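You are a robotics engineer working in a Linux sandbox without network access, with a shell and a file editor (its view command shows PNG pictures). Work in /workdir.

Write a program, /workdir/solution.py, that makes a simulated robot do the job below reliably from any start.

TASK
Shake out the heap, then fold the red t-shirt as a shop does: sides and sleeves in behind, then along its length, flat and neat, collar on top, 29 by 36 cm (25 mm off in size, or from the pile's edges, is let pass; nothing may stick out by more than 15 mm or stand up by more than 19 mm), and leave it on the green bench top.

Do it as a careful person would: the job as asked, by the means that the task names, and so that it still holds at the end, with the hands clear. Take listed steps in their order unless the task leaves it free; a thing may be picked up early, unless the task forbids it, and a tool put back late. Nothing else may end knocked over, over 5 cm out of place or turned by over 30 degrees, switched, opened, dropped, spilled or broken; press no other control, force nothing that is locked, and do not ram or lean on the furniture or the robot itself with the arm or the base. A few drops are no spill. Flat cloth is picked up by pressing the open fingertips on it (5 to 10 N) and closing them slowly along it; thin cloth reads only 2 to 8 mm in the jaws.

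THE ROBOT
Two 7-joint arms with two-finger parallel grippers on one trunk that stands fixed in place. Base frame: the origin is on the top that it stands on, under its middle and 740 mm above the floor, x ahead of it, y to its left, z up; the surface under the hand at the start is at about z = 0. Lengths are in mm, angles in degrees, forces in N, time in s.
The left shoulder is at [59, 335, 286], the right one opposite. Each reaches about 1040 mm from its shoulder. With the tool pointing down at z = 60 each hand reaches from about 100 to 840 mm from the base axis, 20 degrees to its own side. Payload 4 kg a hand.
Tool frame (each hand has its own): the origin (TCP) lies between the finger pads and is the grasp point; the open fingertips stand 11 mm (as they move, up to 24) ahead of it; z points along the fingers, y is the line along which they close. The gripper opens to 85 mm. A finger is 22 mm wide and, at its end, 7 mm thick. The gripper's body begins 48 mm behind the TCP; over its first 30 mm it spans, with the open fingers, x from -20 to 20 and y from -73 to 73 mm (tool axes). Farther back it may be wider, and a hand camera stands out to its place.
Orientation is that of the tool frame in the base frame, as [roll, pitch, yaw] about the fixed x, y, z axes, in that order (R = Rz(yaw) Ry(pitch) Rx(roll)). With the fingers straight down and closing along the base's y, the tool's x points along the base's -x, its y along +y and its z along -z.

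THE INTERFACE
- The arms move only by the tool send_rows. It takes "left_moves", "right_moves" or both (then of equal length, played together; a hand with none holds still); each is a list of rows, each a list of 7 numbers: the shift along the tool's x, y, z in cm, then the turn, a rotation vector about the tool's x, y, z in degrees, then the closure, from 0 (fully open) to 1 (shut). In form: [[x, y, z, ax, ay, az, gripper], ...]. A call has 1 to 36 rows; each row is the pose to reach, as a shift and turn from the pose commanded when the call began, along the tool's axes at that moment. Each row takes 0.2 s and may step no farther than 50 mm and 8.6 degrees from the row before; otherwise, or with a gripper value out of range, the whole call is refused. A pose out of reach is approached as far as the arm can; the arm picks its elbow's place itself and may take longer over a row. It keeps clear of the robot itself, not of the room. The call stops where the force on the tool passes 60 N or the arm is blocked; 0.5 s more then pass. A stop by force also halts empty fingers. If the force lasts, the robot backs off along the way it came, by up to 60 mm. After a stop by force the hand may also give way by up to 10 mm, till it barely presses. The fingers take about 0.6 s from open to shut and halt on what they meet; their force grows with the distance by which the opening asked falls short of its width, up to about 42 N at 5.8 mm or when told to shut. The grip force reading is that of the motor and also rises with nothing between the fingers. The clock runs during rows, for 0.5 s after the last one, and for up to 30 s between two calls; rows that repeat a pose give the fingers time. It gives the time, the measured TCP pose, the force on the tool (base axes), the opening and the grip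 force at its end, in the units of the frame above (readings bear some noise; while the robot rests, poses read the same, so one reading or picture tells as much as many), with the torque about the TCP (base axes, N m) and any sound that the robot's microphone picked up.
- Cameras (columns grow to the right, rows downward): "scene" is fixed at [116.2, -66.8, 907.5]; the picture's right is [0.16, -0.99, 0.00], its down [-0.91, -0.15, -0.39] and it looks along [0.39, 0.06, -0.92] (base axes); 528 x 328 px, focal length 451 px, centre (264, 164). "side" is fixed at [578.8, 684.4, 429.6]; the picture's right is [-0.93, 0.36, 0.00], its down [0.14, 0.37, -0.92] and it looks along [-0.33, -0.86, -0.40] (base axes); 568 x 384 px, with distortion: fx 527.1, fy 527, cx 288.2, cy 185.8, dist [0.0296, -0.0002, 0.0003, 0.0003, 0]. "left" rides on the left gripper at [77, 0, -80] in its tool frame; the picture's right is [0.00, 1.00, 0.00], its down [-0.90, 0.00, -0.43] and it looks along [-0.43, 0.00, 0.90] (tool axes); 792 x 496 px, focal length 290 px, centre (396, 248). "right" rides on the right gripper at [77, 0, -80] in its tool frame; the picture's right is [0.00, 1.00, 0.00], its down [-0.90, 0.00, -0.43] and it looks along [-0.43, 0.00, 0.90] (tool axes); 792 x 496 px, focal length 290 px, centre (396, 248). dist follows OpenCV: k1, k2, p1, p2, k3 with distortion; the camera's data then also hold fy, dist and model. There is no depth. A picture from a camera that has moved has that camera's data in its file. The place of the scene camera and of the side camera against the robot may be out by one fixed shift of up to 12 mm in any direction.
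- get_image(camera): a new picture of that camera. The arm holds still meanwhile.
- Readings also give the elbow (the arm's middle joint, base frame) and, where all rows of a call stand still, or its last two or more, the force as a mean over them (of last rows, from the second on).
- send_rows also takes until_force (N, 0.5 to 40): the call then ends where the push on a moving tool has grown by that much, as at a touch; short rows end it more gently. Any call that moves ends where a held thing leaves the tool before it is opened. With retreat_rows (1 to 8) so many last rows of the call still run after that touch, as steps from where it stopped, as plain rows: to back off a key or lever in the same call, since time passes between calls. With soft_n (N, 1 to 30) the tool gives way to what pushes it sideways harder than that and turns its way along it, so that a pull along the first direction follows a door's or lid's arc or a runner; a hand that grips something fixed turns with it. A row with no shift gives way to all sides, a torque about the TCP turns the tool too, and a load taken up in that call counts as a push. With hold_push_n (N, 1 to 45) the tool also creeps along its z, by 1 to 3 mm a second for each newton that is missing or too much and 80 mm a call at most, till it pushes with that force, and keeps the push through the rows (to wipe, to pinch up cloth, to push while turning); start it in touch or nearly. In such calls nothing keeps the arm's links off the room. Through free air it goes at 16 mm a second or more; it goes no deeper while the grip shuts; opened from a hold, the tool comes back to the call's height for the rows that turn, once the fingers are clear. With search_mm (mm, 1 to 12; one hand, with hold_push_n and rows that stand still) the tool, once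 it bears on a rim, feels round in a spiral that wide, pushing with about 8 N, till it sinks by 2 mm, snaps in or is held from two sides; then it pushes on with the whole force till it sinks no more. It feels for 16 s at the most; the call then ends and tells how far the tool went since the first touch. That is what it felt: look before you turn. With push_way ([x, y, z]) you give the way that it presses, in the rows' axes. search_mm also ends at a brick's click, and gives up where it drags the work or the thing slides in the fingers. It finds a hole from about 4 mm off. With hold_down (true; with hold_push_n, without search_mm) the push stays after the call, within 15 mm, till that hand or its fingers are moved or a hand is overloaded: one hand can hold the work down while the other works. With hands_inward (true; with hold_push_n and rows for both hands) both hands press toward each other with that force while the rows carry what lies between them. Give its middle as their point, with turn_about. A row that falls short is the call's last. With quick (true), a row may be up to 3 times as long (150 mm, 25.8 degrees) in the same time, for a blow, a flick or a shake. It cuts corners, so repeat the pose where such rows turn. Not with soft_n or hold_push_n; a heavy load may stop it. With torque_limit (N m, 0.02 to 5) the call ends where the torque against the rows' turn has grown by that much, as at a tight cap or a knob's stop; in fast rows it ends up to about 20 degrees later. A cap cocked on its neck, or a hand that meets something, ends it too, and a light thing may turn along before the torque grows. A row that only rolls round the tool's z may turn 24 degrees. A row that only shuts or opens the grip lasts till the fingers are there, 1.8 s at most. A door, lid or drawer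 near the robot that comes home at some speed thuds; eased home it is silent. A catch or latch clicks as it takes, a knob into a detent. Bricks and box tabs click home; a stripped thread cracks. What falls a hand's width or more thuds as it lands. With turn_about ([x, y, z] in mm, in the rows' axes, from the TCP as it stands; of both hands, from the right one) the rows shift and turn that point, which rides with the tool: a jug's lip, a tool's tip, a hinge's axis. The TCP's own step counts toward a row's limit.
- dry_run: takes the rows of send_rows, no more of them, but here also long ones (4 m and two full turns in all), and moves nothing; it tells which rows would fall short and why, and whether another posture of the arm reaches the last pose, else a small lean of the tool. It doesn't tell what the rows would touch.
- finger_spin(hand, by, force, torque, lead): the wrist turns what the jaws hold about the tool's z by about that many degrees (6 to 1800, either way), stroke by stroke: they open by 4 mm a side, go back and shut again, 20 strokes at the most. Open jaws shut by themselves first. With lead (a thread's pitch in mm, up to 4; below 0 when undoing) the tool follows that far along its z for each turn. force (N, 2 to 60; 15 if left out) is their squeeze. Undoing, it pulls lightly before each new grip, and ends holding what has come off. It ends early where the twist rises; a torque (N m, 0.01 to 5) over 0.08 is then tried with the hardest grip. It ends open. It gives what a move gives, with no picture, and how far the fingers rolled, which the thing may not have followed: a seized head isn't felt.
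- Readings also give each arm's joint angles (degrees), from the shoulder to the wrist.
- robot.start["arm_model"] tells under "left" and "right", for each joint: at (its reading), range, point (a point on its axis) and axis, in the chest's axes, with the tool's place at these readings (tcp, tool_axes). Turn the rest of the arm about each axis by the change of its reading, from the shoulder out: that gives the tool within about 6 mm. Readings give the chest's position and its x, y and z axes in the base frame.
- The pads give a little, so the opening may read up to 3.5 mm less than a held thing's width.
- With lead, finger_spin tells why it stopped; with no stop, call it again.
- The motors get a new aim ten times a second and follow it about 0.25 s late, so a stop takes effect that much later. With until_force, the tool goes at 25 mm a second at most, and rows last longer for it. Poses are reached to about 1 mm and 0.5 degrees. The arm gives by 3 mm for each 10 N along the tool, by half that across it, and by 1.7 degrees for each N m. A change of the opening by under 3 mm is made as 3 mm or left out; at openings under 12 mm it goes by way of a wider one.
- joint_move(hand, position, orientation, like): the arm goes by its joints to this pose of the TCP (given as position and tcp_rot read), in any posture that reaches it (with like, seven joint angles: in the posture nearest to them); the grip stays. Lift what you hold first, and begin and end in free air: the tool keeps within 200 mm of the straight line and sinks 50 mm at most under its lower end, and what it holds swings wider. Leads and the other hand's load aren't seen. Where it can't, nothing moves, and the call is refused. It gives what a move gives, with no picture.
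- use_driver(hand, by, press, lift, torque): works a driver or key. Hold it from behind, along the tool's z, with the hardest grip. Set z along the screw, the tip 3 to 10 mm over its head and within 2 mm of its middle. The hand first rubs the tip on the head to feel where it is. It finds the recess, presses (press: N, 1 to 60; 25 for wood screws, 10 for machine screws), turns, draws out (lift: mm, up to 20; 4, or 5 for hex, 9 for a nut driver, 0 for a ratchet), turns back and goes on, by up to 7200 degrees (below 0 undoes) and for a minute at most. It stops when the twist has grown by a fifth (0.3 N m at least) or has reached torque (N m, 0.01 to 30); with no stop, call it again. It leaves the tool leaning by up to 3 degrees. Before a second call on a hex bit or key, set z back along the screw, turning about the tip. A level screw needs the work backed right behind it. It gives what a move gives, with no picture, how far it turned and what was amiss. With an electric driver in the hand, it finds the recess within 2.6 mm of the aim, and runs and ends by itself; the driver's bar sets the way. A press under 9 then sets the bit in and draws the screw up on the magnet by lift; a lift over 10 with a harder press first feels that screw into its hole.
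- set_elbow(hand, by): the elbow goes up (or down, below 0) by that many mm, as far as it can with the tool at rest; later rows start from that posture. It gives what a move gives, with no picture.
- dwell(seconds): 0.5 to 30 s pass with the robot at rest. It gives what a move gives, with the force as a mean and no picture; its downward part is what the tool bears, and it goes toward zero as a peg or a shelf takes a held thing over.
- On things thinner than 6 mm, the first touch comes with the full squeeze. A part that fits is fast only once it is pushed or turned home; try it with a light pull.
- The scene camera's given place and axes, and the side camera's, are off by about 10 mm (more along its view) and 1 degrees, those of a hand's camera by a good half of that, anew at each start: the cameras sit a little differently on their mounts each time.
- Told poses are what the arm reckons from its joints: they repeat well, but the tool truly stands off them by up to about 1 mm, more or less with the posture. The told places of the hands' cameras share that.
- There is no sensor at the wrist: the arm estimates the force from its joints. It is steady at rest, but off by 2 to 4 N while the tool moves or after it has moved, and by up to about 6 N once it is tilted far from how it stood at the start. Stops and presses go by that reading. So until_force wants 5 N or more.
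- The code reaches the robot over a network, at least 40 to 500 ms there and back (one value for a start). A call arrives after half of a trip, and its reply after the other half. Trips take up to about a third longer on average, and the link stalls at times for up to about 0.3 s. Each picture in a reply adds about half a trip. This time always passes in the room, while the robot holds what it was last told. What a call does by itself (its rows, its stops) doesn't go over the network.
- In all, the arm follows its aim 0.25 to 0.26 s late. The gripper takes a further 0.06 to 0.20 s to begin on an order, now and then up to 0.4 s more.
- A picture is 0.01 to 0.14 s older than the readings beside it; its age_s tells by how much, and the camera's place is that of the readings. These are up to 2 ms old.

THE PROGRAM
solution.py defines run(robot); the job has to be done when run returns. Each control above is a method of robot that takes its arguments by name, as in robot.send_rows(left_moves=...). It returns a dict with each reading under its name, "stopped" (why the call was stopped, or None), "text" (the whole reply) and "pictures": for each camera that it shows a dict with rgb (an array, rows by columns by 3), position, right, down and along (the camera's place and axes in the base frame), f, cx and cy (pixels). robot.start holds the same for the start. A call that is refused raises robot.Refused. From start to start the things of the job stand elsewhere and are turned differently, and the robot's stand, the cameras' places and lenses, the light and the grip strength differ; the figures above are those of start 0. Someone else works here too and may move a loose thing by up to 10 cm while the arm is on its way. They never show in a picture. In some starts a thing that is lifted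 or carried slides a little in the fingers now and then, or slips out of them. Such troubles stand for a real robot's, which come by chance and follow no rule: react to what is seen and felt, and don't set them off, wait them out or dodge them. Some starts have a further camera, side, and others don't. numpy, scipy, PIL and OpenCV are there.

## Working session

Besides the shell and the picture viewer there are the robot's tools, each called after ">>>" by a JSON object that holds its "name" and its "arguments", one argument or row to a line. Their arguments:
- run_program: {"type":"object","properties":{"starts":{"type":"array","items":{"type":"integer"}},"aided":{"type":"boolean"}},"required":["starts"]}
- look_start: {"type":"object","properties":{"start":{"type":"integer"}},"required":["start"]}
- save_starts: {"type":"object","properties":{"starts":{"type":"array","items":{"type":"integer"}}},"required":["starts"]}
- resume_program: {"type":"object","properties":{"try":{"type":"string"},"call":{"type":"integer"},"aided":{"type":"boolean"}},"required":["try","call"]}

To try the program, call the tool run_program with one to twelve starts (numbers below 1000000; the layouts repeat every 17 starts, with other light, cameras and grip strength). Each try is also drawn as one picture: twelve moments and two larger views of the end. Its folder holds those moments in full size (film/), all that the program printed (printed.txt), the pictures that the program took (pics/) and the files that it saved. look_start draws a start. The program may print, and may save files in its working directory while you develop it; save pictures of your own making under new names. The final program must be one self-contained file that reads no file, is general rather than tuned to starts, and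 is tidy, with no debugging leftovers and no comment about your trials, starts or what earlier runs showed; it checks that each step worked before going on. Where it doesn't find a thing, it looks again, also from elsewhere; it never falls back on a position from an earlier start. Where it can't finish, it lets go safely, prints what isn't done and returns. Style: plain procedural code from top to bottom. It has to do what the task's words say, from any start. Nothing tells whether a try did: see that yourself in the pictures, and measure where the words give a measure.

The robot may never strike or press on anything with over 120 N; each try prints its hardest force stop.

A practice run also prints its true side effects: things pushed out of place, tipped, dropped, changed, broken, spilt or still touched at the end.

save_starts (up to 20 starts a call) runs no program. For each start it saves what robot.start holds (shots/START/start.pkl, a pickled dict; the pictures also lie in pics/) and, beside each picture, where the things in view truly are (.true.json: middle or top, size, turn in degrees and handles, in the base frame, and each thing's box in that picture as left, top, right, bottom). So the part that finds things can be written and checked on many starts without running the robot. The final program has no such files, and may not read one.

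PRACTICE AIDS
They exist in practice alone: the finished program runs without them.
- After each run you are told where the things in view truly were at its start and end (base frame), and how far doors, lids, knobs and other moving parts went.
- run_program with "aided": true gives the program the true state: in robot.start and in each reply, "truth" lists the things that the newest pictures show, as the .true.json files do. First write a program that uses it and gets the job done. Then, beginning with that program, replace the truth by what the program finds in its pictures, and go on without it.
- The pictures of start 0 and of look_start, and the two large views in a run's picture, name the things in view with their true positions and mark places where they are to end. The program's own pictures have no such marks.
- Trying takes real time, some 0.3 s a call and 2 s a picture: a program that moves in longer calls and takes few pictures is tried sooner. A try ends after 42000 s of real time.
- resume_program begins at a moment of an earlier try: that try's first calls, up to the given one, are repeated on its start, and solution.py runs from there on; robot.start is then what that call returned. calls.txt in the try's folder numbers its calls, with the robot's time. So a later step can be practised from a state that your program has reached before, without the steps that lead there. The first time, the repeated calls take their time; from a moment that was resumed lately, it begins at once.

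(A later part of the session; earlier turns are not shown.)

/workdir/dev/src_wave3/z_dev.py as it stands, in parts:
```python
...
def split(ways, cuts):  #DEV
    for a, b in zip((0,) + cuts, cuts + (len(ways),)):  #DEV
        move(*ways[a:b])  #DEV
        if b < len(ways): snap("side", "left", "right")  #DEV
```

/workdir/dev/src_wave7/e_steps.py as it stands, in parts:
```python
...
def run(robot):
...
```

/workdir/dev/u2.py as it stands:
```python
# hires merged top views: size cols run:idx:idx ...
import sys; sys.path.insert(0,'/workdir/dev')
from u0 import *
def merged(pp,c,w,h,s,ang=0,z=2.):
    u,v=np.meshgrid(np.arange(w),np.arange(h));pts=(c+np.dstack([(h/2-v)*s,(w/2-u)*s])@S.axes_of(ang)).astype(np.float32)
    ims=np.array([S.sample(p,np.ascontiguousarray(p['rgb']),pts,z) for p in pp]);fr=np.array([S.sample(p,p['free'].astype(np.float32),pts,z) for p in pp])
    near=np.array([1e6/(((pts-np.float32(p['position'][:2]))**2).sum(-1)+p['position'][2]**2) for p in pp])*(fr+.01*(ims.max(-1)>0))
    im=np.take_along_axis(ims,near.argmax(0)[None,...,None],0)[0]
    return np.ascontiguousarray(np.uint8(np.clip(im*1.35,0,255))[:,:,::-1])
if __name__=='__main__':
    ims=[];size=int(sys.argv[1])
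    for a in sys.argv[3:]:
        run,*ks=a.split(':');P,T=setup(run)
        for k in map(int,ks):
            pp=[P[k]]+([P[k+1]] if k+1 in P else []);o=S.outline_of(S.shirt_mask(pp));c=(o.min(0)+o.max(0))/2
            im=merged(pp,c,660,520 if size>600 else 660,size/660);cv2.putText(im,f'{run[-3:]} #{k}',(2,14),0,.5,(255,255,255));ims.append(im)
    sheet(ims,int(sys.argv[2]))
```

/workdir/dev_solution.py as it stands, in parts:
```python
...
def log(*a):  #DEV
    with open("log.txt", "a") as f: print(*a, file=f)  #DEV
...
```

View /workdir/v/a.png

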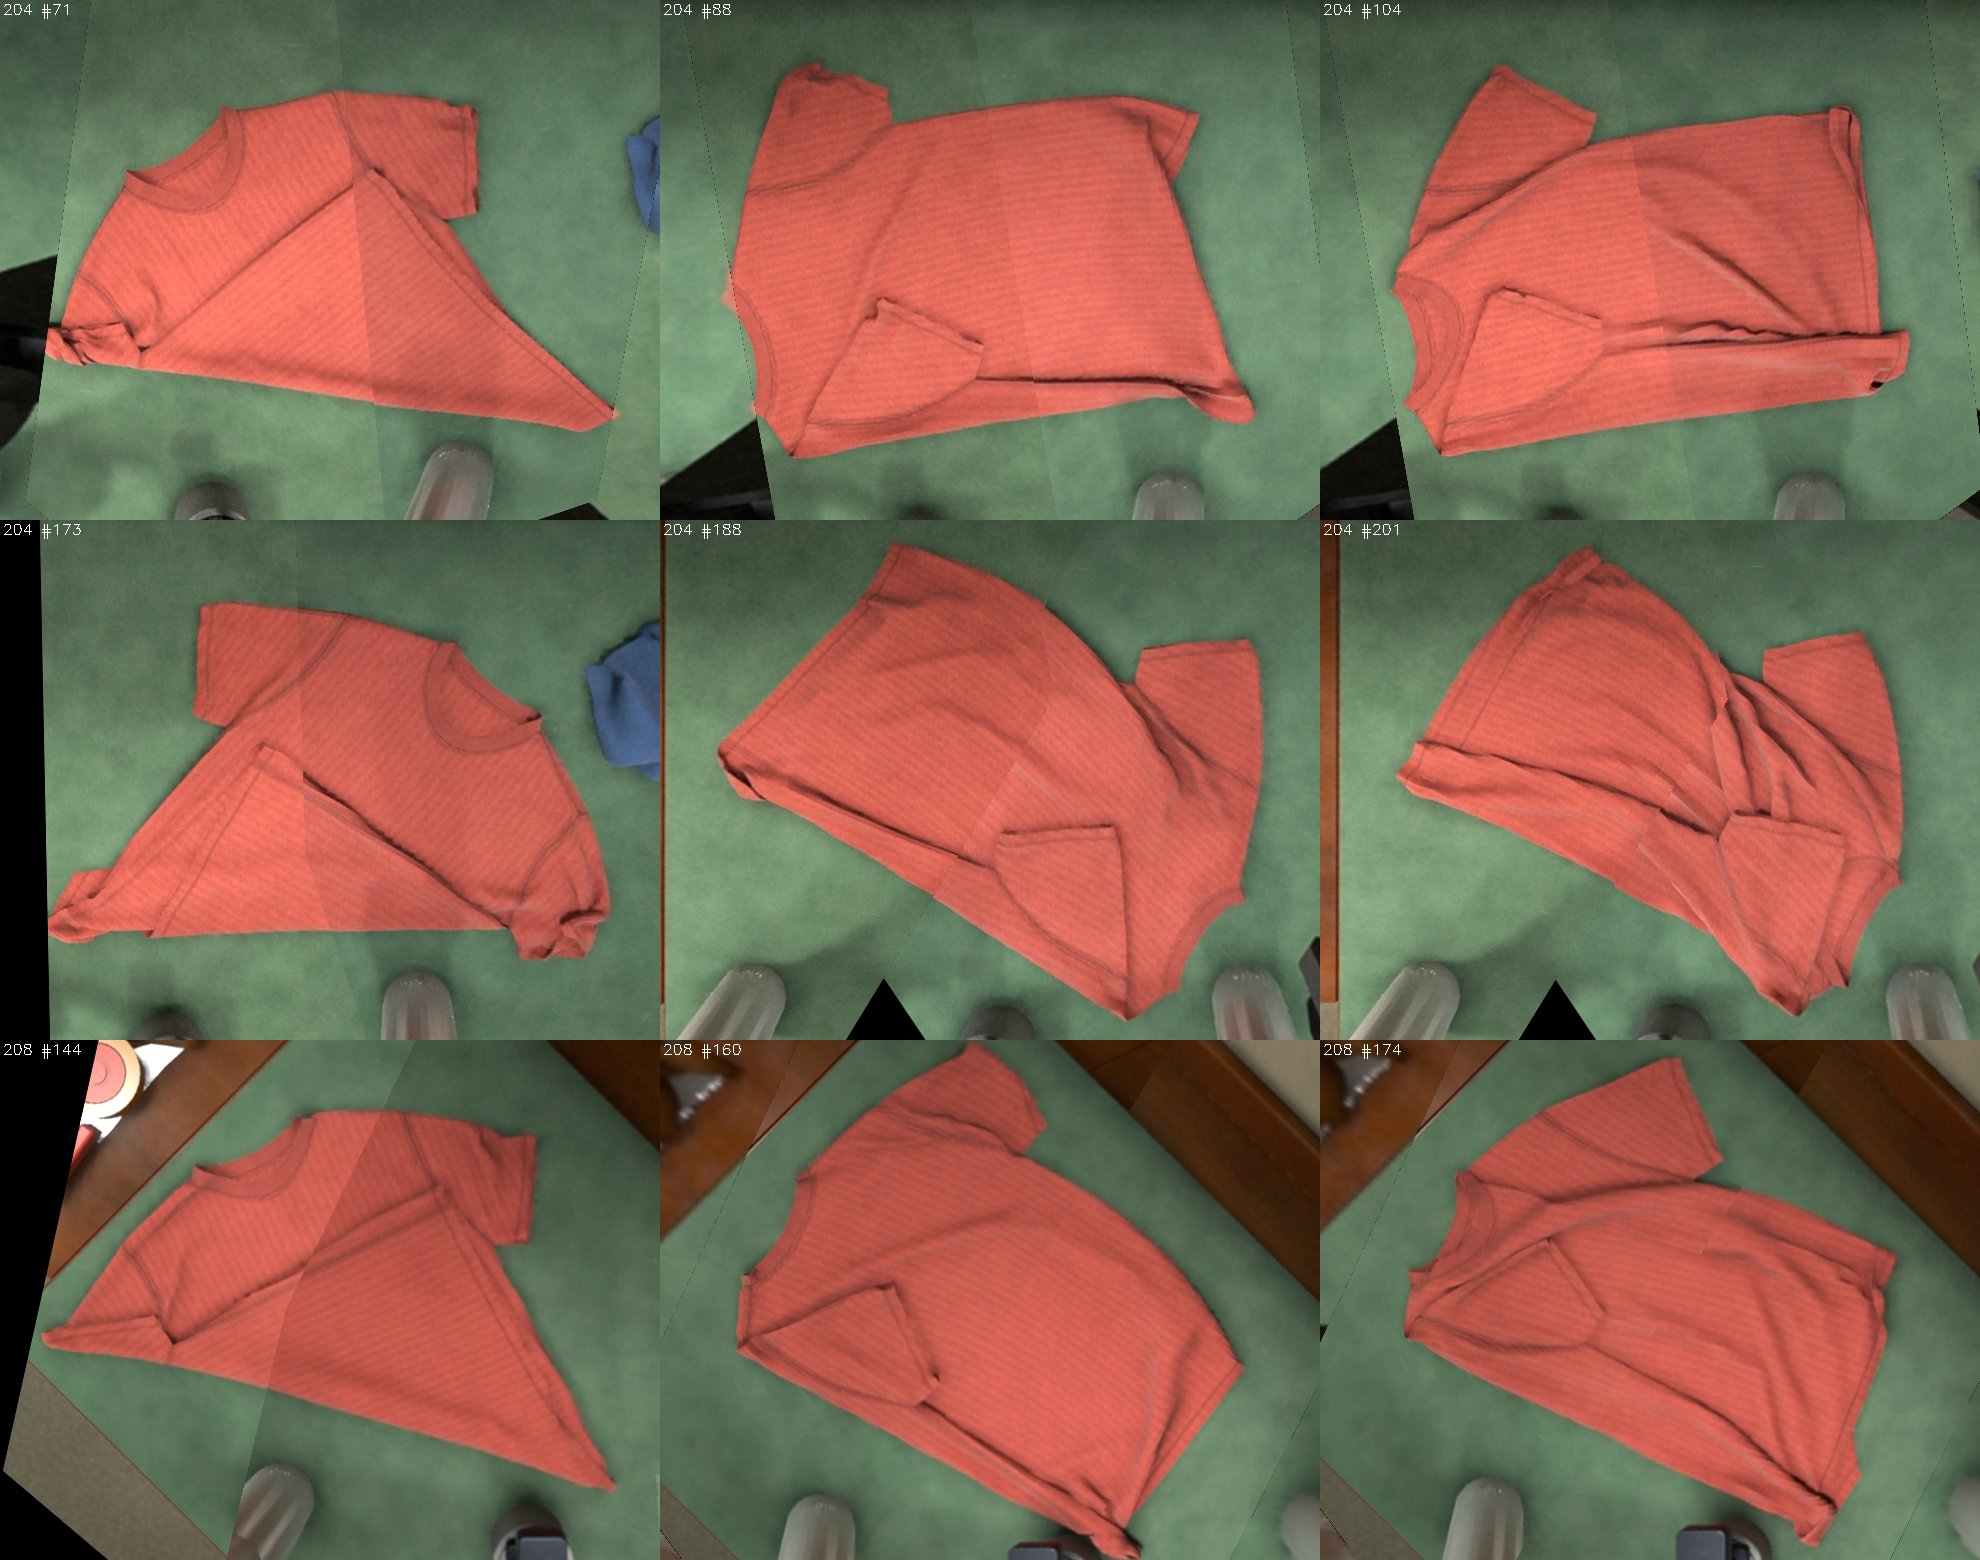

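```bash
cd /workdir && cat > dev/u3.py <<'EOF'
import re,glob,ast,numpy as np
for f in sorted(glob.glob('/workdir/runs/01[678]_*/log.txt')):
    L=open(f).read().split('\n');pos={};out=[];wd={}
    for i,l in enumerate(L):
        m=re.match(r'    ([lr]) (\[.*?\]).* w ([\d.]+)',l)
        if m:pos[m[1]]=np.array(ast.literal_eval(m[2])[:3],float);wd[m[1]]=m[3]
        if l.startswith('    T ['):
            a=re.match(r'    T (\[\[.*?\]\]) (\[.*?\])',l);T=np.array(ast.literal_eval(a[1])+[ast.literal_eval(a[2])],float)
            j=i
            while not L[j].startswith('#'):j-=1
            nx=next((x for x in L[i:] if x.startswith('#')),'#')
            if L[j].startswith('#pinch') and not nx.startswith('#pinch'):
                hs=[x[4] for x in L[j:i] if re.match(r'    [lr] \[',x)];pend=hs;kind=nx.split(':')[0]
                if kind in('#take_tail','#shake_out'):
                    h=hs[0];d=np.linalg.norm(T-pos[h],axis=1);out.append(f"{h}:{'hHsSn'[d.argmin()]}{d.min():.0f}({wd[h]})")
                elif kind=='#hang_by_side':
                    d=[np.linalg.norm(T[:2]-pos[h],axis=1).min() for h in 'lr'];out.append(f"[side hem{min(d):.0f}]")
        if l.startswith('chord'):out.append('c'+l.split()[1])
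        if l.startswith('====='):out.append('|' if out and out[-1]!='|' else '')
    print(f.split('/')[3][2:],' '.join(out))
EOF
python3 dev/u3.py | cut -c1-400
```

```text
6_start105  l:h30(7.6) c505 c516 r:n32(4.8) c524 | [side hem64] | [side hem56] | [side hem37] |  |
6_start106  l:S18(9.2) c348 c519 r:s6(4.4) c641 | [side hem7] | [side hem65] | [side hem59] | [side hem59] | [side hem49]
6_start115  l:S19(7.6) c354 l:h22(4.8) c552 | [side hem30] |  | r:s9(4.4) c610 r:s104(4.8) c605 | [side hem12]
6_start116  l:s10(5.2) c594 l:H32(3.6) c624 | l:s17(3.6) r:h29(3.6) c625 | [side hem82] | l:H112(6.8) c512 l:h22(5.6) c564
6_start34  l:S24(4.7) c342 l:h30(3.5) c598 | r:H20(2.0) l:n38(3.1) c626 | [side hem56] | [side hem57] |  |
6_start40  l:s7(2.7) r:h21(3.4) c657 | [side hem16] | [side hem68] |  |
7_start109  l:n44(3.7) c534 c528 r:H44(3.7) c564 | [side hem34] | [side hem41] |  |
7_start114  l:H67(6.4) c332 c537 r:h26(4.0) c589 | [side hem26] | r:s43(6.8) c504 r:s24(6.8) c586 | [side hem21] |  |
7_start120  l:n46(4.0) c548 c511 r:h28(3.6) c584 | [side hem49] | [side hem41] | [side hem41] |  |
7_start122  l:s13(4.7) c568 l:s15(4.0) c606 | [side hem29] | l:H100(2.9) c581 c492 r:n17(2.5) c593 | r:S3(3.6) l:H21(2.2) c660
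7_start132  l:S20(8.5) c354 l:h8(7.8) c576 | [side hem10] | [side hem68] | [side hem55] |  |
7_start133  l:n48(3.2) c513 l:S14(3.6) c571 | [side hem12] |  |
8_start119  l:S20(7.0) c328 l:h17(4.3) c552 | [side hem54] | [side hem73] | [side hem76] | [side hem60] | l:h95(3.1) c602 l:h68(3.5) c562 | [side hem102] | [side hem20] | [side hem37]
8_start123  l:n48(3.7) c539 l:n19(4.8) c552 | [side hem24] | l:n25(4.8) c580 l:s16(3.7) c584 | [side hem11] | [side hem38] | [side hem56] | [side hem8] | [side hem105] | l:s14(3.7) r:h8(3.7) c650
8_start125  l:s12(5.7) r:h21(3.4) c631 | [side hem16] | [side hem62] |  |
8_start137  l:S18(6.8) c337 l:S26(3.2) c577 | l:h14(3.2) c573 c486 r:n71(4.0) c538 | [side hem27] | [side hem63] | [side hem63] |  |
8_start139  l:s15(5.2) c550 l:H11(2.8) c621 | [side hem11] | [side hem21] | [side hem32] | [side hem43] | l:h50(4.3) c570 l:h102(3.6) c545 | r:H70(4.1) c541 c422 l:n47(3.2) c513 r:h45(2.8) c530
8_start150  l:n48(3.1) c541 l:S12(3.9) c586 | [side hem27] | [side hem52] | [side hem20] |  |
```

```bash
cd /workdir && sed -i "s/if kind in('#take_tail','#shake_out'):/if kind not in('#hang_by_side','#fold_side','#fold_length') and len(hs)==1:/" dev/u3.py && python3 dev/u3.py | cut -c1-400; for r in 204 208 211 213 217 219; do echo $r $(ls runs/019_start$r/pics/*.png | sed 's/.*\///; s/_left.png/l/; s/_right.png/r/' | tail -n +11 | tr '\n' ' '); done
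```

```text
6_start105  l:h30(7.6) r:s50(6.0) c505 l:H38(7.9) c516 r:n32(4.8) c524 | [side hem64] | [side hem56] | [side hem37] |  |
6_start106  l:S18(9.2) r:s14(7.2) c348 l:h19(4.0) c519 r:s6(4.4) c641 | [side hem7] | [side hem65] | [side hem59] | [side hem59] | [side hem49]
6_start115  l:S19(7.6) r:s33(3.6) c354 l:h22(4.8) c552 | [side hem30] |  | r:s9(4.4) l:h24(3.6) c610 r:s104(4.8) c605 | [side hem12]
6_start116  l:s10(5.2) r:S9(6.8) c594 l:H32(3.6) c624 | l:s17(3.6) r:h29(3.6) c625 | [side hem82] | l:H112(6.8) r:s23(5.2) c512 l:h22(5.6) c564
6_start34  l:S24(4.7) r:s6(4.3) c342 l:h30(3.5) c598 | r:H20(2.0) l:n38(3.1) c626 | [side hem56] | [side hem57] |  |
6_start40  l:s7(2.7) r:h21(3.4) c657 | [side hem16] | [side hem68] |  |
7_start109  l:n44(3.7) r:h40(4.0) c534 l:n16(1.9) c528 r:H44(3.7) c564 | [side hem34] | [side hem41] |  |
7_start114  l:H67(6.4) r:S12(4.0) c332 l:s14(3.6) c537 r:h26(4.0) c589 | [side hem26] | r:s43(6.8) l:h16(3.6) c504 r:s24(6.8) c586 | [side hem21] |  |
7_start120  l:n46(4.0) r:H20(4.8) c548 l:n48(3.6) c511 r:h28(3.6) c584 | [side hem49] | [side hem41] | [side hem41] |  |
7_start122  l:s13(4.7) r:h18(3.2) c568 l:s15(4.0) c606 | [side hem29] | l:H100(2.9) r:s49(6.5) c581 l:H126(2.9) c492 r:n17(2.5) c593 | r:S3(3.6) l:H21(2.2) c660
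7_start132  l:S20(8.5) r:s10(4.4) c354 l:h8(7.8) c576 | [side hem10] | [side hem68] | [side hem55] |  |
7_start133  l:n48(3.2) r:H17(3.6) c513 l:S14(3.6) c571 | [side hem12] |  |
8_start119  l:S20(7.0) r:s22(5.9) c328 l:h17(4.3) c552 | [side hem54] | [side hem73] | [side hem76] | [side hem60] | l:h95(3.1) r:n52(3.9) c602 l:h68(3.5) c562 | [side hem102] | [side hem20] | [side hem37]
8_start123  l:n48(3.7) r:h92(4.4) c539 l:n19(4.8) c552 | [side hem24] | l:n25(4.8) r:h33(3.1) c580 l:s16(3.7) c584 | [side hem11] | [side hem38] | [side hem56] | [side hem8] | [side hem105] | l:s14(3.7) r:h8(3.7) c650
8_start125  l:s12(5.7) r:h21(3.4) c631 | [side hem16] | [side hem62] |  |
8_start137  l:S18(6.8) r:H27(2.8) c337 l:S26(3.2) c577 | l:h14(3.2) r:n34(4.5) c573 l:h10(3.5) c486 r:n71(4.0) c538 | [side hem27] | [side hem63] | [side hem63] |  |
8_start139  l:s15(5.2) r:S5(3.6) c550 l:H11(2.8) c621 | [side hem11] | [side hem21] | [side hem32] | [side hem43] | l:h50(4.3) r:n27(4.3) c570 l:h102(3.6) c545 | r:H70(4.1) l:S57(3.6) c541 r:h54(6.0) c422 l:n47(3.2) c513 r:h45(2.8) c530
8_start150  l:n48(3.1) r:H13(5.9) c541 l:S12(3.9) c586 | [side hem27] | [side hem52] | [side hem20] |  |
204 016l 024r 026r 037l 039l 049r 051r 071l 072r 074l 075r 088l 089r 091l 092r 104l 105r 107l 108r 120l 121r 124r 131l 133l 141r 143r 154l 156l 173l 174r 176l 177r 188l 189r 191l 192r 201l 202r 205l 206r 219l 220r 222l 223r 235l 236r 240r 245l 248l 263l 264r
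208 017l 025r 027r 037l 039l 050r 052r 074l 075r 081l 082r 086l 087r 103l 104r 107l 113r 116r 124l 126l 144l 145r 148l 149r 160l 161r 163l 164r 174l 175r 178l 179r 192l 193r 195l 196r 208l 209r
211 016l 024r 026r 037l 039l 053l 054r 057l 058r 069l 070r 073l 074r 085l 086r 092l 093r 099l 100r 104l 110r 112r 125l 126r 128l 129r 141l 142r 149l 150r 157l 158r 161l 167r 169r 181l 182r 186l 191r 194r 201l 203l 211r 213r 227l 228r
213 016l 024r 026r 037l 039l 061l 062r 065l 066r 077l 078r 080l 081r 090l 091r 093l 094r 103l 104r 106r 107l 115l 117r 119r 120l 145l 146r
217 016l 024r 026r 037l 039l 049r 051r 070l 071r 073l 074r 087l 088r 091r 099l 102l 111r 113r 130l 131r 134l 135r 146l 147r 150l 151r 161l 162r 165l 166r 176l 177r 179r 180l 187l 188r 190r 191l 216l 217r
219 017l 025r 027r 037l 039l 058l 059r 063r 071l 073l 087l 088r 090l 092r 103l 104r 106l 107r 116l 117r 119l 120r 128l 129r 131r 132l 158l 159r
```

```bash
cd /workdir && for f in d_hands.py e_steps.py c_shirt.py; do diff <(grep -v '#DEV$' dev/src_wave5/$f) <(grep -v '#DEV$' src/$f) | cut -c1-130; done | head -330
```

```text
5c5
< HOVER, JAWS, PATIENCE = 110.0, 42.0, 520.0
---
> HOVER, JAWS, PATIENCE = 110.0, 42.0, 450.0
50,51c50,52
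<     cost = np.abs(shifts) @ [0.5, 1.5] + np.maximum(np.abs(reach_to(origin, angle, points, SIDE[hand])[0] - 530) - 70, 0)
<     cost += 5 * np.maximum(np.maximum(120 - wall_gaps(origin, angle, points)[0], spots @ W["bench"]["axes"][1] - W["bench"]["lef
---
>     strained = np.abs(reach_to(origin, angle, points, SIDE[hand])[0] - 530) - 70
>     walled, past = 120 - wall_gaps(origin, angle, points)[0], spots @ W["bench"]["axes"][1] - W["bench"]["left"] - 60
>     cost = np.abs(shifts) @ [0.5, 1.5] + np.maximum(strained, 0) + 5 * np.maximum(np.maximum(walled, past), 0)
61c62
<     travel(*[{hand: perch(frame, hand, 240, aside + SIDE[hand] * 210, 450, view) for hand, view in zip(HANDS, views)}
---
>     travel(*[{hand: perch(frame, hand, 240, aside + SIDE[hand] * 190, 450, view) for hand, view in zip(HANDS, views)}
72c73
< def plan_reach(choices, costs, then=lambda grips, yaws: [], height=HOVER, crosswise=25):
---
> def plan_reach(choices, costs, then=lambda grips, yaws: [], height=HOVER, crosswise=25, outward=0):
75c76,77
<     The wrists are turned so that the ways given by then(grips, yaws) can follow; at a cost, a pleat may lie crosswise.
---
>     The wrists are turned so that the ways given by then(grips, yaws) can follow. At a cost, a pleat may lie crosswise;
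>     it is then taken a little outward, away from the other hand's.
79c81
<         spots = {hand: spot for hand, (spot, _) in grips.items()}
---
>         middle = np.mean([spot for spot, _ in grips.values()], axis=0)
81,82c83,86
<             yaws = {hand: azimuth(hand, spot) + wrap(line + twist - azimuth(hand, spot))
<                     for (hand, (spot, line)), twist in zip(grips.items(), twists)}
---
>             spots, yaws = {}, {}
>             for (hand, (spot, line)), twist in zip(grips.items(), twists):
>                 spots[hand] = spot + (outward if twist % 180 else 0) * unit(spot - middle)
>                 yaws[hand] = azimuth(hand, spot) + wrap(line + twist - azimuth(hand, spot))
142c146
< def stretch(frame, span):
---
> def stretch(frame, span, most=830):
148,149c152,155
<     while pull() - slack < 6 and span < 860:
<         span += 30
---
>     while pull() - slack < 6:
>         if span >= most:
>             return span - 3 * max(pull() - slack, 0)
>         span = min(span + (30 if pull() - slack < 2.5 else 15), most)
151c157
<     return span - 35
---
>     return span - 28
166a173
>     raise_elbows(35)
60a61
>     tell("Shaking the shirt out.")
62c63
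<     for turn, enough in enumerate((620, 540, 500, 0)):
---
>     for turn, enough in list(enumerate((620, 540, 500, 0)))[bool(wanted):]:
79,81c80,82
< def open_side(shirt, mask):
<     """The side, if any, by which the shirt is best lifted: the grips at its top and hem, where the collar will then
<     lie, and whether the grips are on the line of the fold."""
---
> def side_grips(shirt, mask, frame, side):
>     """Where to take one side of the shirt by its top and by its hem. For each: the spot, the point of the shirt that
>     this is, how well it is made out, and whether it lies clear of the part that fell over as the shirt was let go."""
83c84,85
<     inner = cv2.erode(mask, disc(8))
---
>     inner, whole = cv2.erode(mask, disc(8)), placed(shirt["fit"], OUTLINE).astype(np.float32)
>     fold = np.median(depth_in(frame, shirt["near"]))
85,86c87,88
<     def corner_near(point):
<         return spots[np.argmin(np.linalg.norm(spots - placed(shirt["fit"], point), axis=1) - 150 * sharpness)]
---
>     def clearance(spot):
>         return -cv2.pointPolygonTest(whole, tuple(spot - 2 * (depth_in(frame, spot) - fold) * frame["axes"][0]), True)
87a90,111
>     def by_outline(point, margin):
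>         spot, seen = locate(shirt, point * [side, 1])
>         return dict(spot=spot, point=point, seen=seen * inner[cell_of(spot)], clear=clearance(spot) > margin)
> 
>     def by_corner(point):
>         apart = np.linalg.norm(spots - placed(shirt["fit"], point * [side, 1]), axis=1)
>         spot = spots[np.argmin(apart - 150 * sharpness)]
>         near = depth_in(frame, spot) < 90
>         return dict(spot=spot, point=point, seen=0, clear=near or clearance(spot) > 0, near=near)
> 
>     top, cuff, hem = by_outline(SHOULDER_GRIP, 12), by_corner(CUFF_CORNER), by_outline(HEM_GRIP, 12)
>     if top["seen"] <= 0.5 or not top["clear"] and cuff["near"]:
>         top = cuff
>     elif not top["clear"]:
>         farther = [by_outline(point, 25) for point in np.linspace(SLEEVE_ROOT, CUFF_CORNER, 4)]
>         top = next((grip for grip in farther if grip["clear"] and grip["seen"] > 0.5), top)
>     return top, hem if hem["seen"] > 0.5 and hem["clear"] else by_corner(HEM_CORNER), cuff["spot"]
> 
> 
> def open_side(shirt, mask, frame):
>     """The side, if any, by which the shirt is best lifted: the grips at its top and hem, how far apart they are in
>     the cloth, where the collar will then lie, and whether they are on the line of the fold."""
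90,98c114,121
<         (top, top_seen), (hem, hem_seen) = [locate(shirt, p * [side, 1]) for p in (SHOULDER_GRIP, HEM_GRIP)]
<         top_seen, hem_seen = top_seen * inner[cell_of(top)], hem_seen * inner[cell_of(hem)]
<         cuff = corner_near(CUFF_CORNER * [side, 1])
<         top = top if top_seen > 0.5 else cuff
<         hem = hem if hem_seen > 0.5 else corner_near(HEM_CORNER * [side, 1])
<         turn = wrap(W["frames"][-side]["angle"] + 90 - heading((hem - top) * side))
<         if np.linalg.norm(top - hem) > 300 and abs(turn) < 125:
<             options.append(dict(top=top, hem=hem, cuff=cuff, collar=-side, merit=top_seen + hem_seen - abs(turn) / 150,
<                                 exact=min(top_seen, hem_seen) > 0.5 and shirt["share"] > 0.75))
---
>         top, hem, cuff = side_grips(shirt, mask, frame, side)
>         line, clear = hem["spot"] - top["spot"], top["clear"] and hem["clear"]
>         turn = abs(wrap(W["frames"][-side]["angle"] + 90 - heading(line * side)))
>         exact = top["point"] is SHOULDER_GRIP and hem["point"] is HEM_GRIP and clear and shirt["share"] > 0.75
>         if np.linalg.norm(line) > 300 and turn < 125 and (not frame["collar"] or clear and top["seen"]):
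>             options.append(dict(top=top["spot"], hem=hem["spot"], cuff=cuff, collar=-side, exact=exact,
>                                 apart=np.linalg.norm(top["point"] - hem["point"]),
>                                 merit=top["seen"] + hem["seen"] + clear - turn / 150))
103a127
>     tell("Turning the shirt over by one side.")
109c133
<     lay_down(frame, span + 8 if side["exact"] else stretch(suited(frame, span), span - 10))
---
>     lay_down(frame, span + 8 if side["exact"] else stretch(suited(frame, span), span - 10, side["apart"] + 8))
132a157
>     tell("Folding the other side in.")
157a183
>     tell(f"The fold measures {np.ptp(points[:, 0]):.0f} by {high[1] - low[1]:.0f} mm; it juts out by {out:.0f} mm.")
161c187
< def pat(hands, spots, slant):
---
> def pat(hands, spots, low, slant=0):
164c190
<                           for shift, height in ((-slant, 60), (0, 8), (0, 60))])
---
>                           for shift, height in ((-slant, 60), (0, low), (0, 60))])
170a197
>     tell("Folding the shirt along its length.")
179c206
<     pinch(spots, 0, axes[0])
---
>     pinch(spots, -1.0, axes[0])
183c210,212
<         pat(spots, (hem + pair) @ axes, 25 * axes[0] * (pair[0, 0] > -50))
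---
>         pat(spots, (hem + pair) @ axes, 8, 25 * axes[0] * (pair[0, 0] > -50))
>     for pair in PATS:
>         pat(spots, (hem + pair) @ axes, 3)
200,202c229,235
<     """Do what the shirt's state calls for; the job notes where it was laid, how often it is folded, how sure it is
<     that its front is up, and how often it was hung up or could not be handled."""
<     if job["folds"] and job["stuck"] < 2 and is_neat(mask, job["down"], LENGTH, 8 + leeway):
---
>     """Do what the shirt's state calls for.
> 
>     The job notes where the shirt was laid, how often it is folded, how sure it is that its front is up, whether it
>     was last held on the line of the fold, and how often it was hung up or could not be handled.
>     """
>     frame, handy = job["frame"], job["stuck"] < 2
>     if job["folds"] and handy and is_neat(mask, job["down"], LENGTH, 8 + leeway):
205c238,241
<     shirt = read_shirt(mask, job["frame"]) if job["laid"] and job["stuck"] < 2 and job["hangs"] < 7 else None
---
>     if job["folds"]:
>         tell("The fold is untidy; beginning anew.")
>         frame["cost"] *= 1.5
>     shirt = read_shirt(mask, frame) if job["laid"] and handy and job["hangs"] < 7 else None
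208c244
<         edge, band = folded_edge(shirt, mask, job["frame"], leeway / 2), neckline(shirt, pictures)
---
>         edge, band = folded_edge(shirt, mask, frame, leeway / 2), neckline(shirt, pictures)
210c246
<             band = neckline(shirt, look(job["frame"], (shirt["fit"][1:] - job["frame"]["origin"]) @ job["frame"]["axes"][1] / 2)
---
>             band = neckline(shirt, look(frame, (shirt["fit"][1:] - frame["origin"]) @ frame["axes"][1] / 2))
212c248
<         if edge and front < 0 and job["stuck"] < 1:
---
>         if edge and front < 0 and job["stuck"] < 1 and (job["exact"] or leeway > 10):
215,218c251,254
<         side = open_side(shirt, mask)
<         if side and W["frames"][side["collar"]]["cost"] < W["frames"][-side["collar"]]["cost"] + DEV_PICKY + 3 * leeway:
<             job["frame"], job["hangs"] = hang_by_side(side, mask), job["hangs"] + (1 if side["exact"] else 2)
<             job["front"] = 0 if band is None else -np.clip(front, -0.02, 0.02) / 2
---
>         side = open_side(shirt, mask, frame)
>         if side and W["frames"][side["collar"]]["cost"] < W["frames"][-side["collar"]]["cost"] + 50 + 3 * leeway:
>             job.update(frame=hang_by_side(side, mask), hangs=job["hangs"] + 2 - side["exact"], exact=side["exact"],
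>                        front=0 if band is None else -np.clip(front, -0.02, 0.02) / 2)
221c257
<     job.update(laid=False, hangs=0, front=0)
---
>     job.update(laid=False, exact=False, hangs=0, front=0)
230c266
<     job = dict(frame=W["diagonals"][0], laid=False, folds=0, down=np.zeros(2), front=0, hangs=0, stuck=0)
---
>     job = dict(frame=W["diagonals"][0], laid=False, exact=False, folds=0, down=np.zeros(2), front=0, hangs=0, stuck=0)
232c268
<         late, frame = W["reply"]["clock"] > PATIENCE, job["frame"]
---
>         overtime, frame = W["reply"]["clock"] - PATIENCE, job["frame"]
240c276
<                 if late or DEV_ONCE:
---
>                 if overtime > 0:
242c278
<             if W["reply"]["clock"] > 1.7 * PATIENCE and not job["folds"]:
---
>             if overtime > PATIENCE / 3 and not job["folds"]:
244c280
<             take_step(job, mask, pictures, 25 if late else 12 * DEV_ONCE)
---
>             take_step(job, mask, pictures, np.clip(overtime / 12, 0, 25))
246a283
>             tell(f"Trouble: {trouble}; letting go and looking again.")
16c16,17
<                  *[[(along, -122), (along, 122)] for along in (-95, -178, -262)]])
---
>                  *[[(along, -122), (along, 122)] for along in (-95, -178, -250, -294)],
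>                  [(-288, -45), (-275, 128)], [(-275, -128), (-288, 45)]])
101c102
<     if loose.sum() < 50:
---
>     if min(loose.sum(), (~loose).sum()) < 50:
109c110,111
<         merit = 5 * TELLING @ (due * (1.4 * good - 0.4))
---
>         turned_round = frame["collar"] * direction(fit[0] + 90) @ frame["axes"][1] > 0
>         merit = 5 * TELLING @ (due * (1.4 * good - 0.4)) - 350 * turned_round
240c242
<                               hang=far - (300 if far < 540 else 100)))
---
>                               hang=far - (300 if far < 540 else 100), collar=collar))
243c245,246
<         if all(np.linalg.norm(frame["origin"] - f["origin"]) + 5 * abs(frame["angle"] - f["angle"]) > 45 for f in frames):
---
>         gaps = [np.linalg.norm(frame["origin"] - f["origin"]) + 5 * abs(frame["angle"] - f["angle"]) for f in frames]
>         if min(gaps, default=np.inf) > 45:
```

```bash
cd /workdir && cat > dev/u4.py <<'EOF'
# raw pictures: cols width run:idx...
import sys,glob,cv2,numpy as np
ims=[];w=int(sys.argv[2]);cols=int(sys.argv[1])
for a in sys.argv[3:]:
    run,*ks=a.split(':')
    for k in ks:
        f=glob.glob(f'/workdir/runs/{run}/pics/{int(k):03d}_*.png')[0];im=np.uint8(np.clip(cv2.imread(f)*1.35,0,255));im=cv2.resize(im,(w,w*496//792),interpolation=cv2.INTER_AREA)
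        cv2.putText(im,f'{run[-3:]} {f.split("/")[-1][:5]}',(2,14),0,.5,(255,255,255));ims.append(im)
ims+=[ims[0]*0]*(-len(ims)%cols);cv2.imwrite('/workdir/v/a.png',np.vstack([np.hstack(ims[i:i+cols]) for i in range(0,len(ims),cols)]))
EOF
python3 dev/u4.py 4 490 019_start204:24:37:49:51:131:141:154:156 019_start208:113:116:124:126 019_start211:24:37:39:110; grep -h "^stretch\|^#hang_by_side\|^#shake_out" runs/01[78]_*/log.txt | awk '/^stretch/{s=s" "$2"("$3")"} /^#/{if(s)print k,s; s="";k=substr($1,2,5)}' | grep hang | head -30
```

```text
hang_  482(0.2) 512(0.6) 542(0.9) 572(0.7) 602(1.9) 632(7.3)
hang_  620(0.8)
hang_  607(2.4) 637(3.3) 667(10.8)
hang_  553(-0.9) 583(0.6) 613(5.2)
hang_  598(1.4) 628(6.1)
hang_  600(-0.5) 630(5.2) 660(12.1)
hang_  574(0.7) 592(1.7)
hang_  548(2.4) 578(-0.6) 592(1.1)
hang_  572(1.9) 592(3.0)
hang_  605(-1.0)
hang_  577(-1.6) 592(0.7)
hang_  536(-1.7) 566(0.0) 592(2.7)
hang_  605(0.7)
hang_  576(1.1) 605(2.6)
hang_  532(1.2) 562(6.0) 577(5.6) 592(7.5)
hang_  571(1.2) 592(2.7)
hang_  552(0.7) 582(2.3) 605(5.5)
hang_  449(3.3) 464(2.8) 479(9.2)
hang_  551(6.2)
hang_  581(-2.0) 592(1.7)
```

View /workdir/v/a.png

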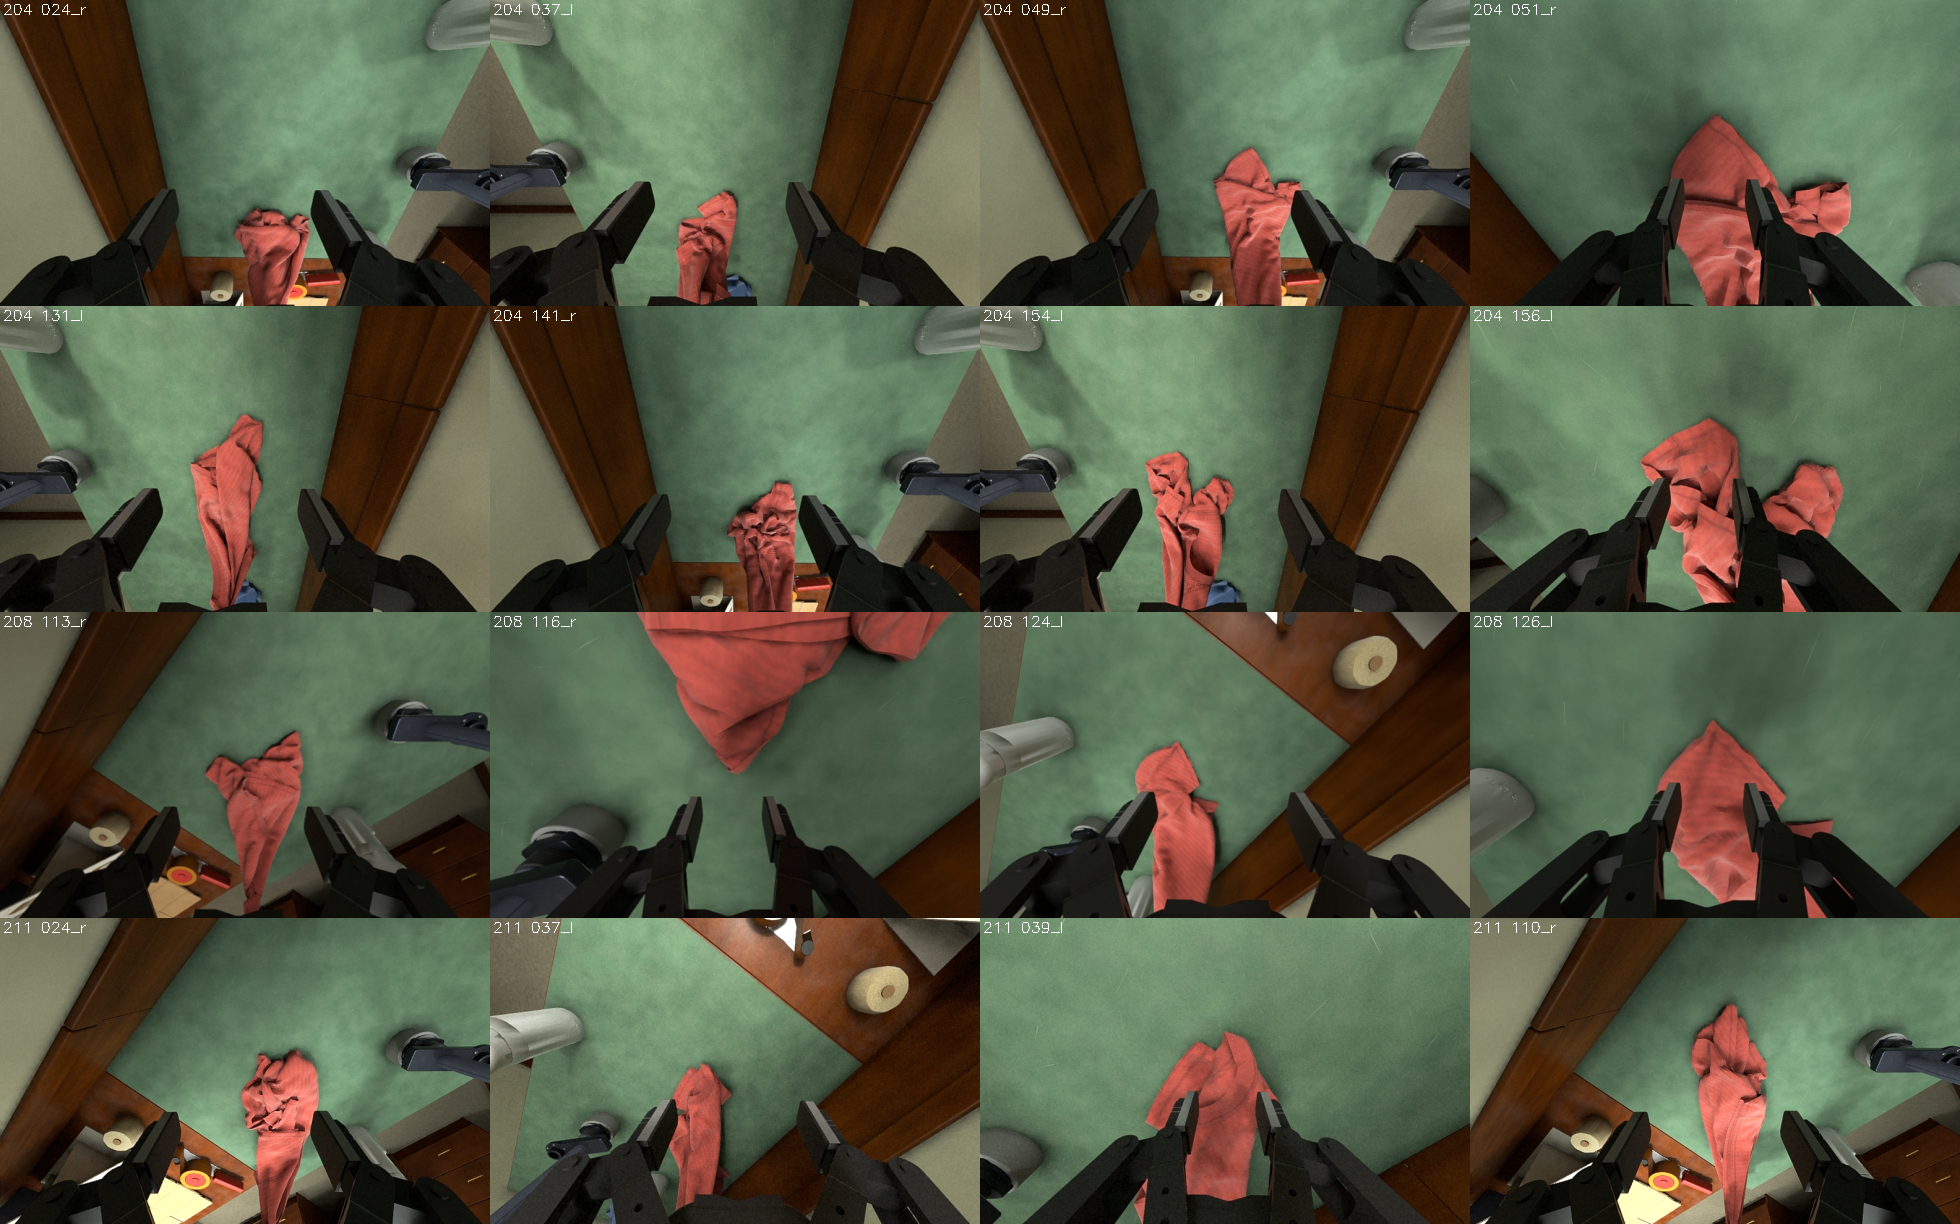

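```bash
cd /workdir && OMP_NUM_THREADS=1 python3 dev/u2.py 460 3 019_start213:145 019_start217:216 019_start219:158 && cp v/a.png v/b.png && python3 dev/u4.py 3 660 019_start213:117:119:120 019_start217:190:191:217 019_start219:131:132:159; ls runs/019_start213/film runs/019_start213/pics | tail -22 | tr '\n' ' '
```

```text
094_right.json 094_right.png 103_left.json 103_left.png 104_right.json 104_right.png 106_right.json 106_right.png 107_left.json 107_left.png 115_left.json 115_left.png 117_right.json 117_right.png 119_right.json 119_right.png 120_left.json 120_left.png 145_left.json 145_left.png 146_right.json 146_right.png 
```

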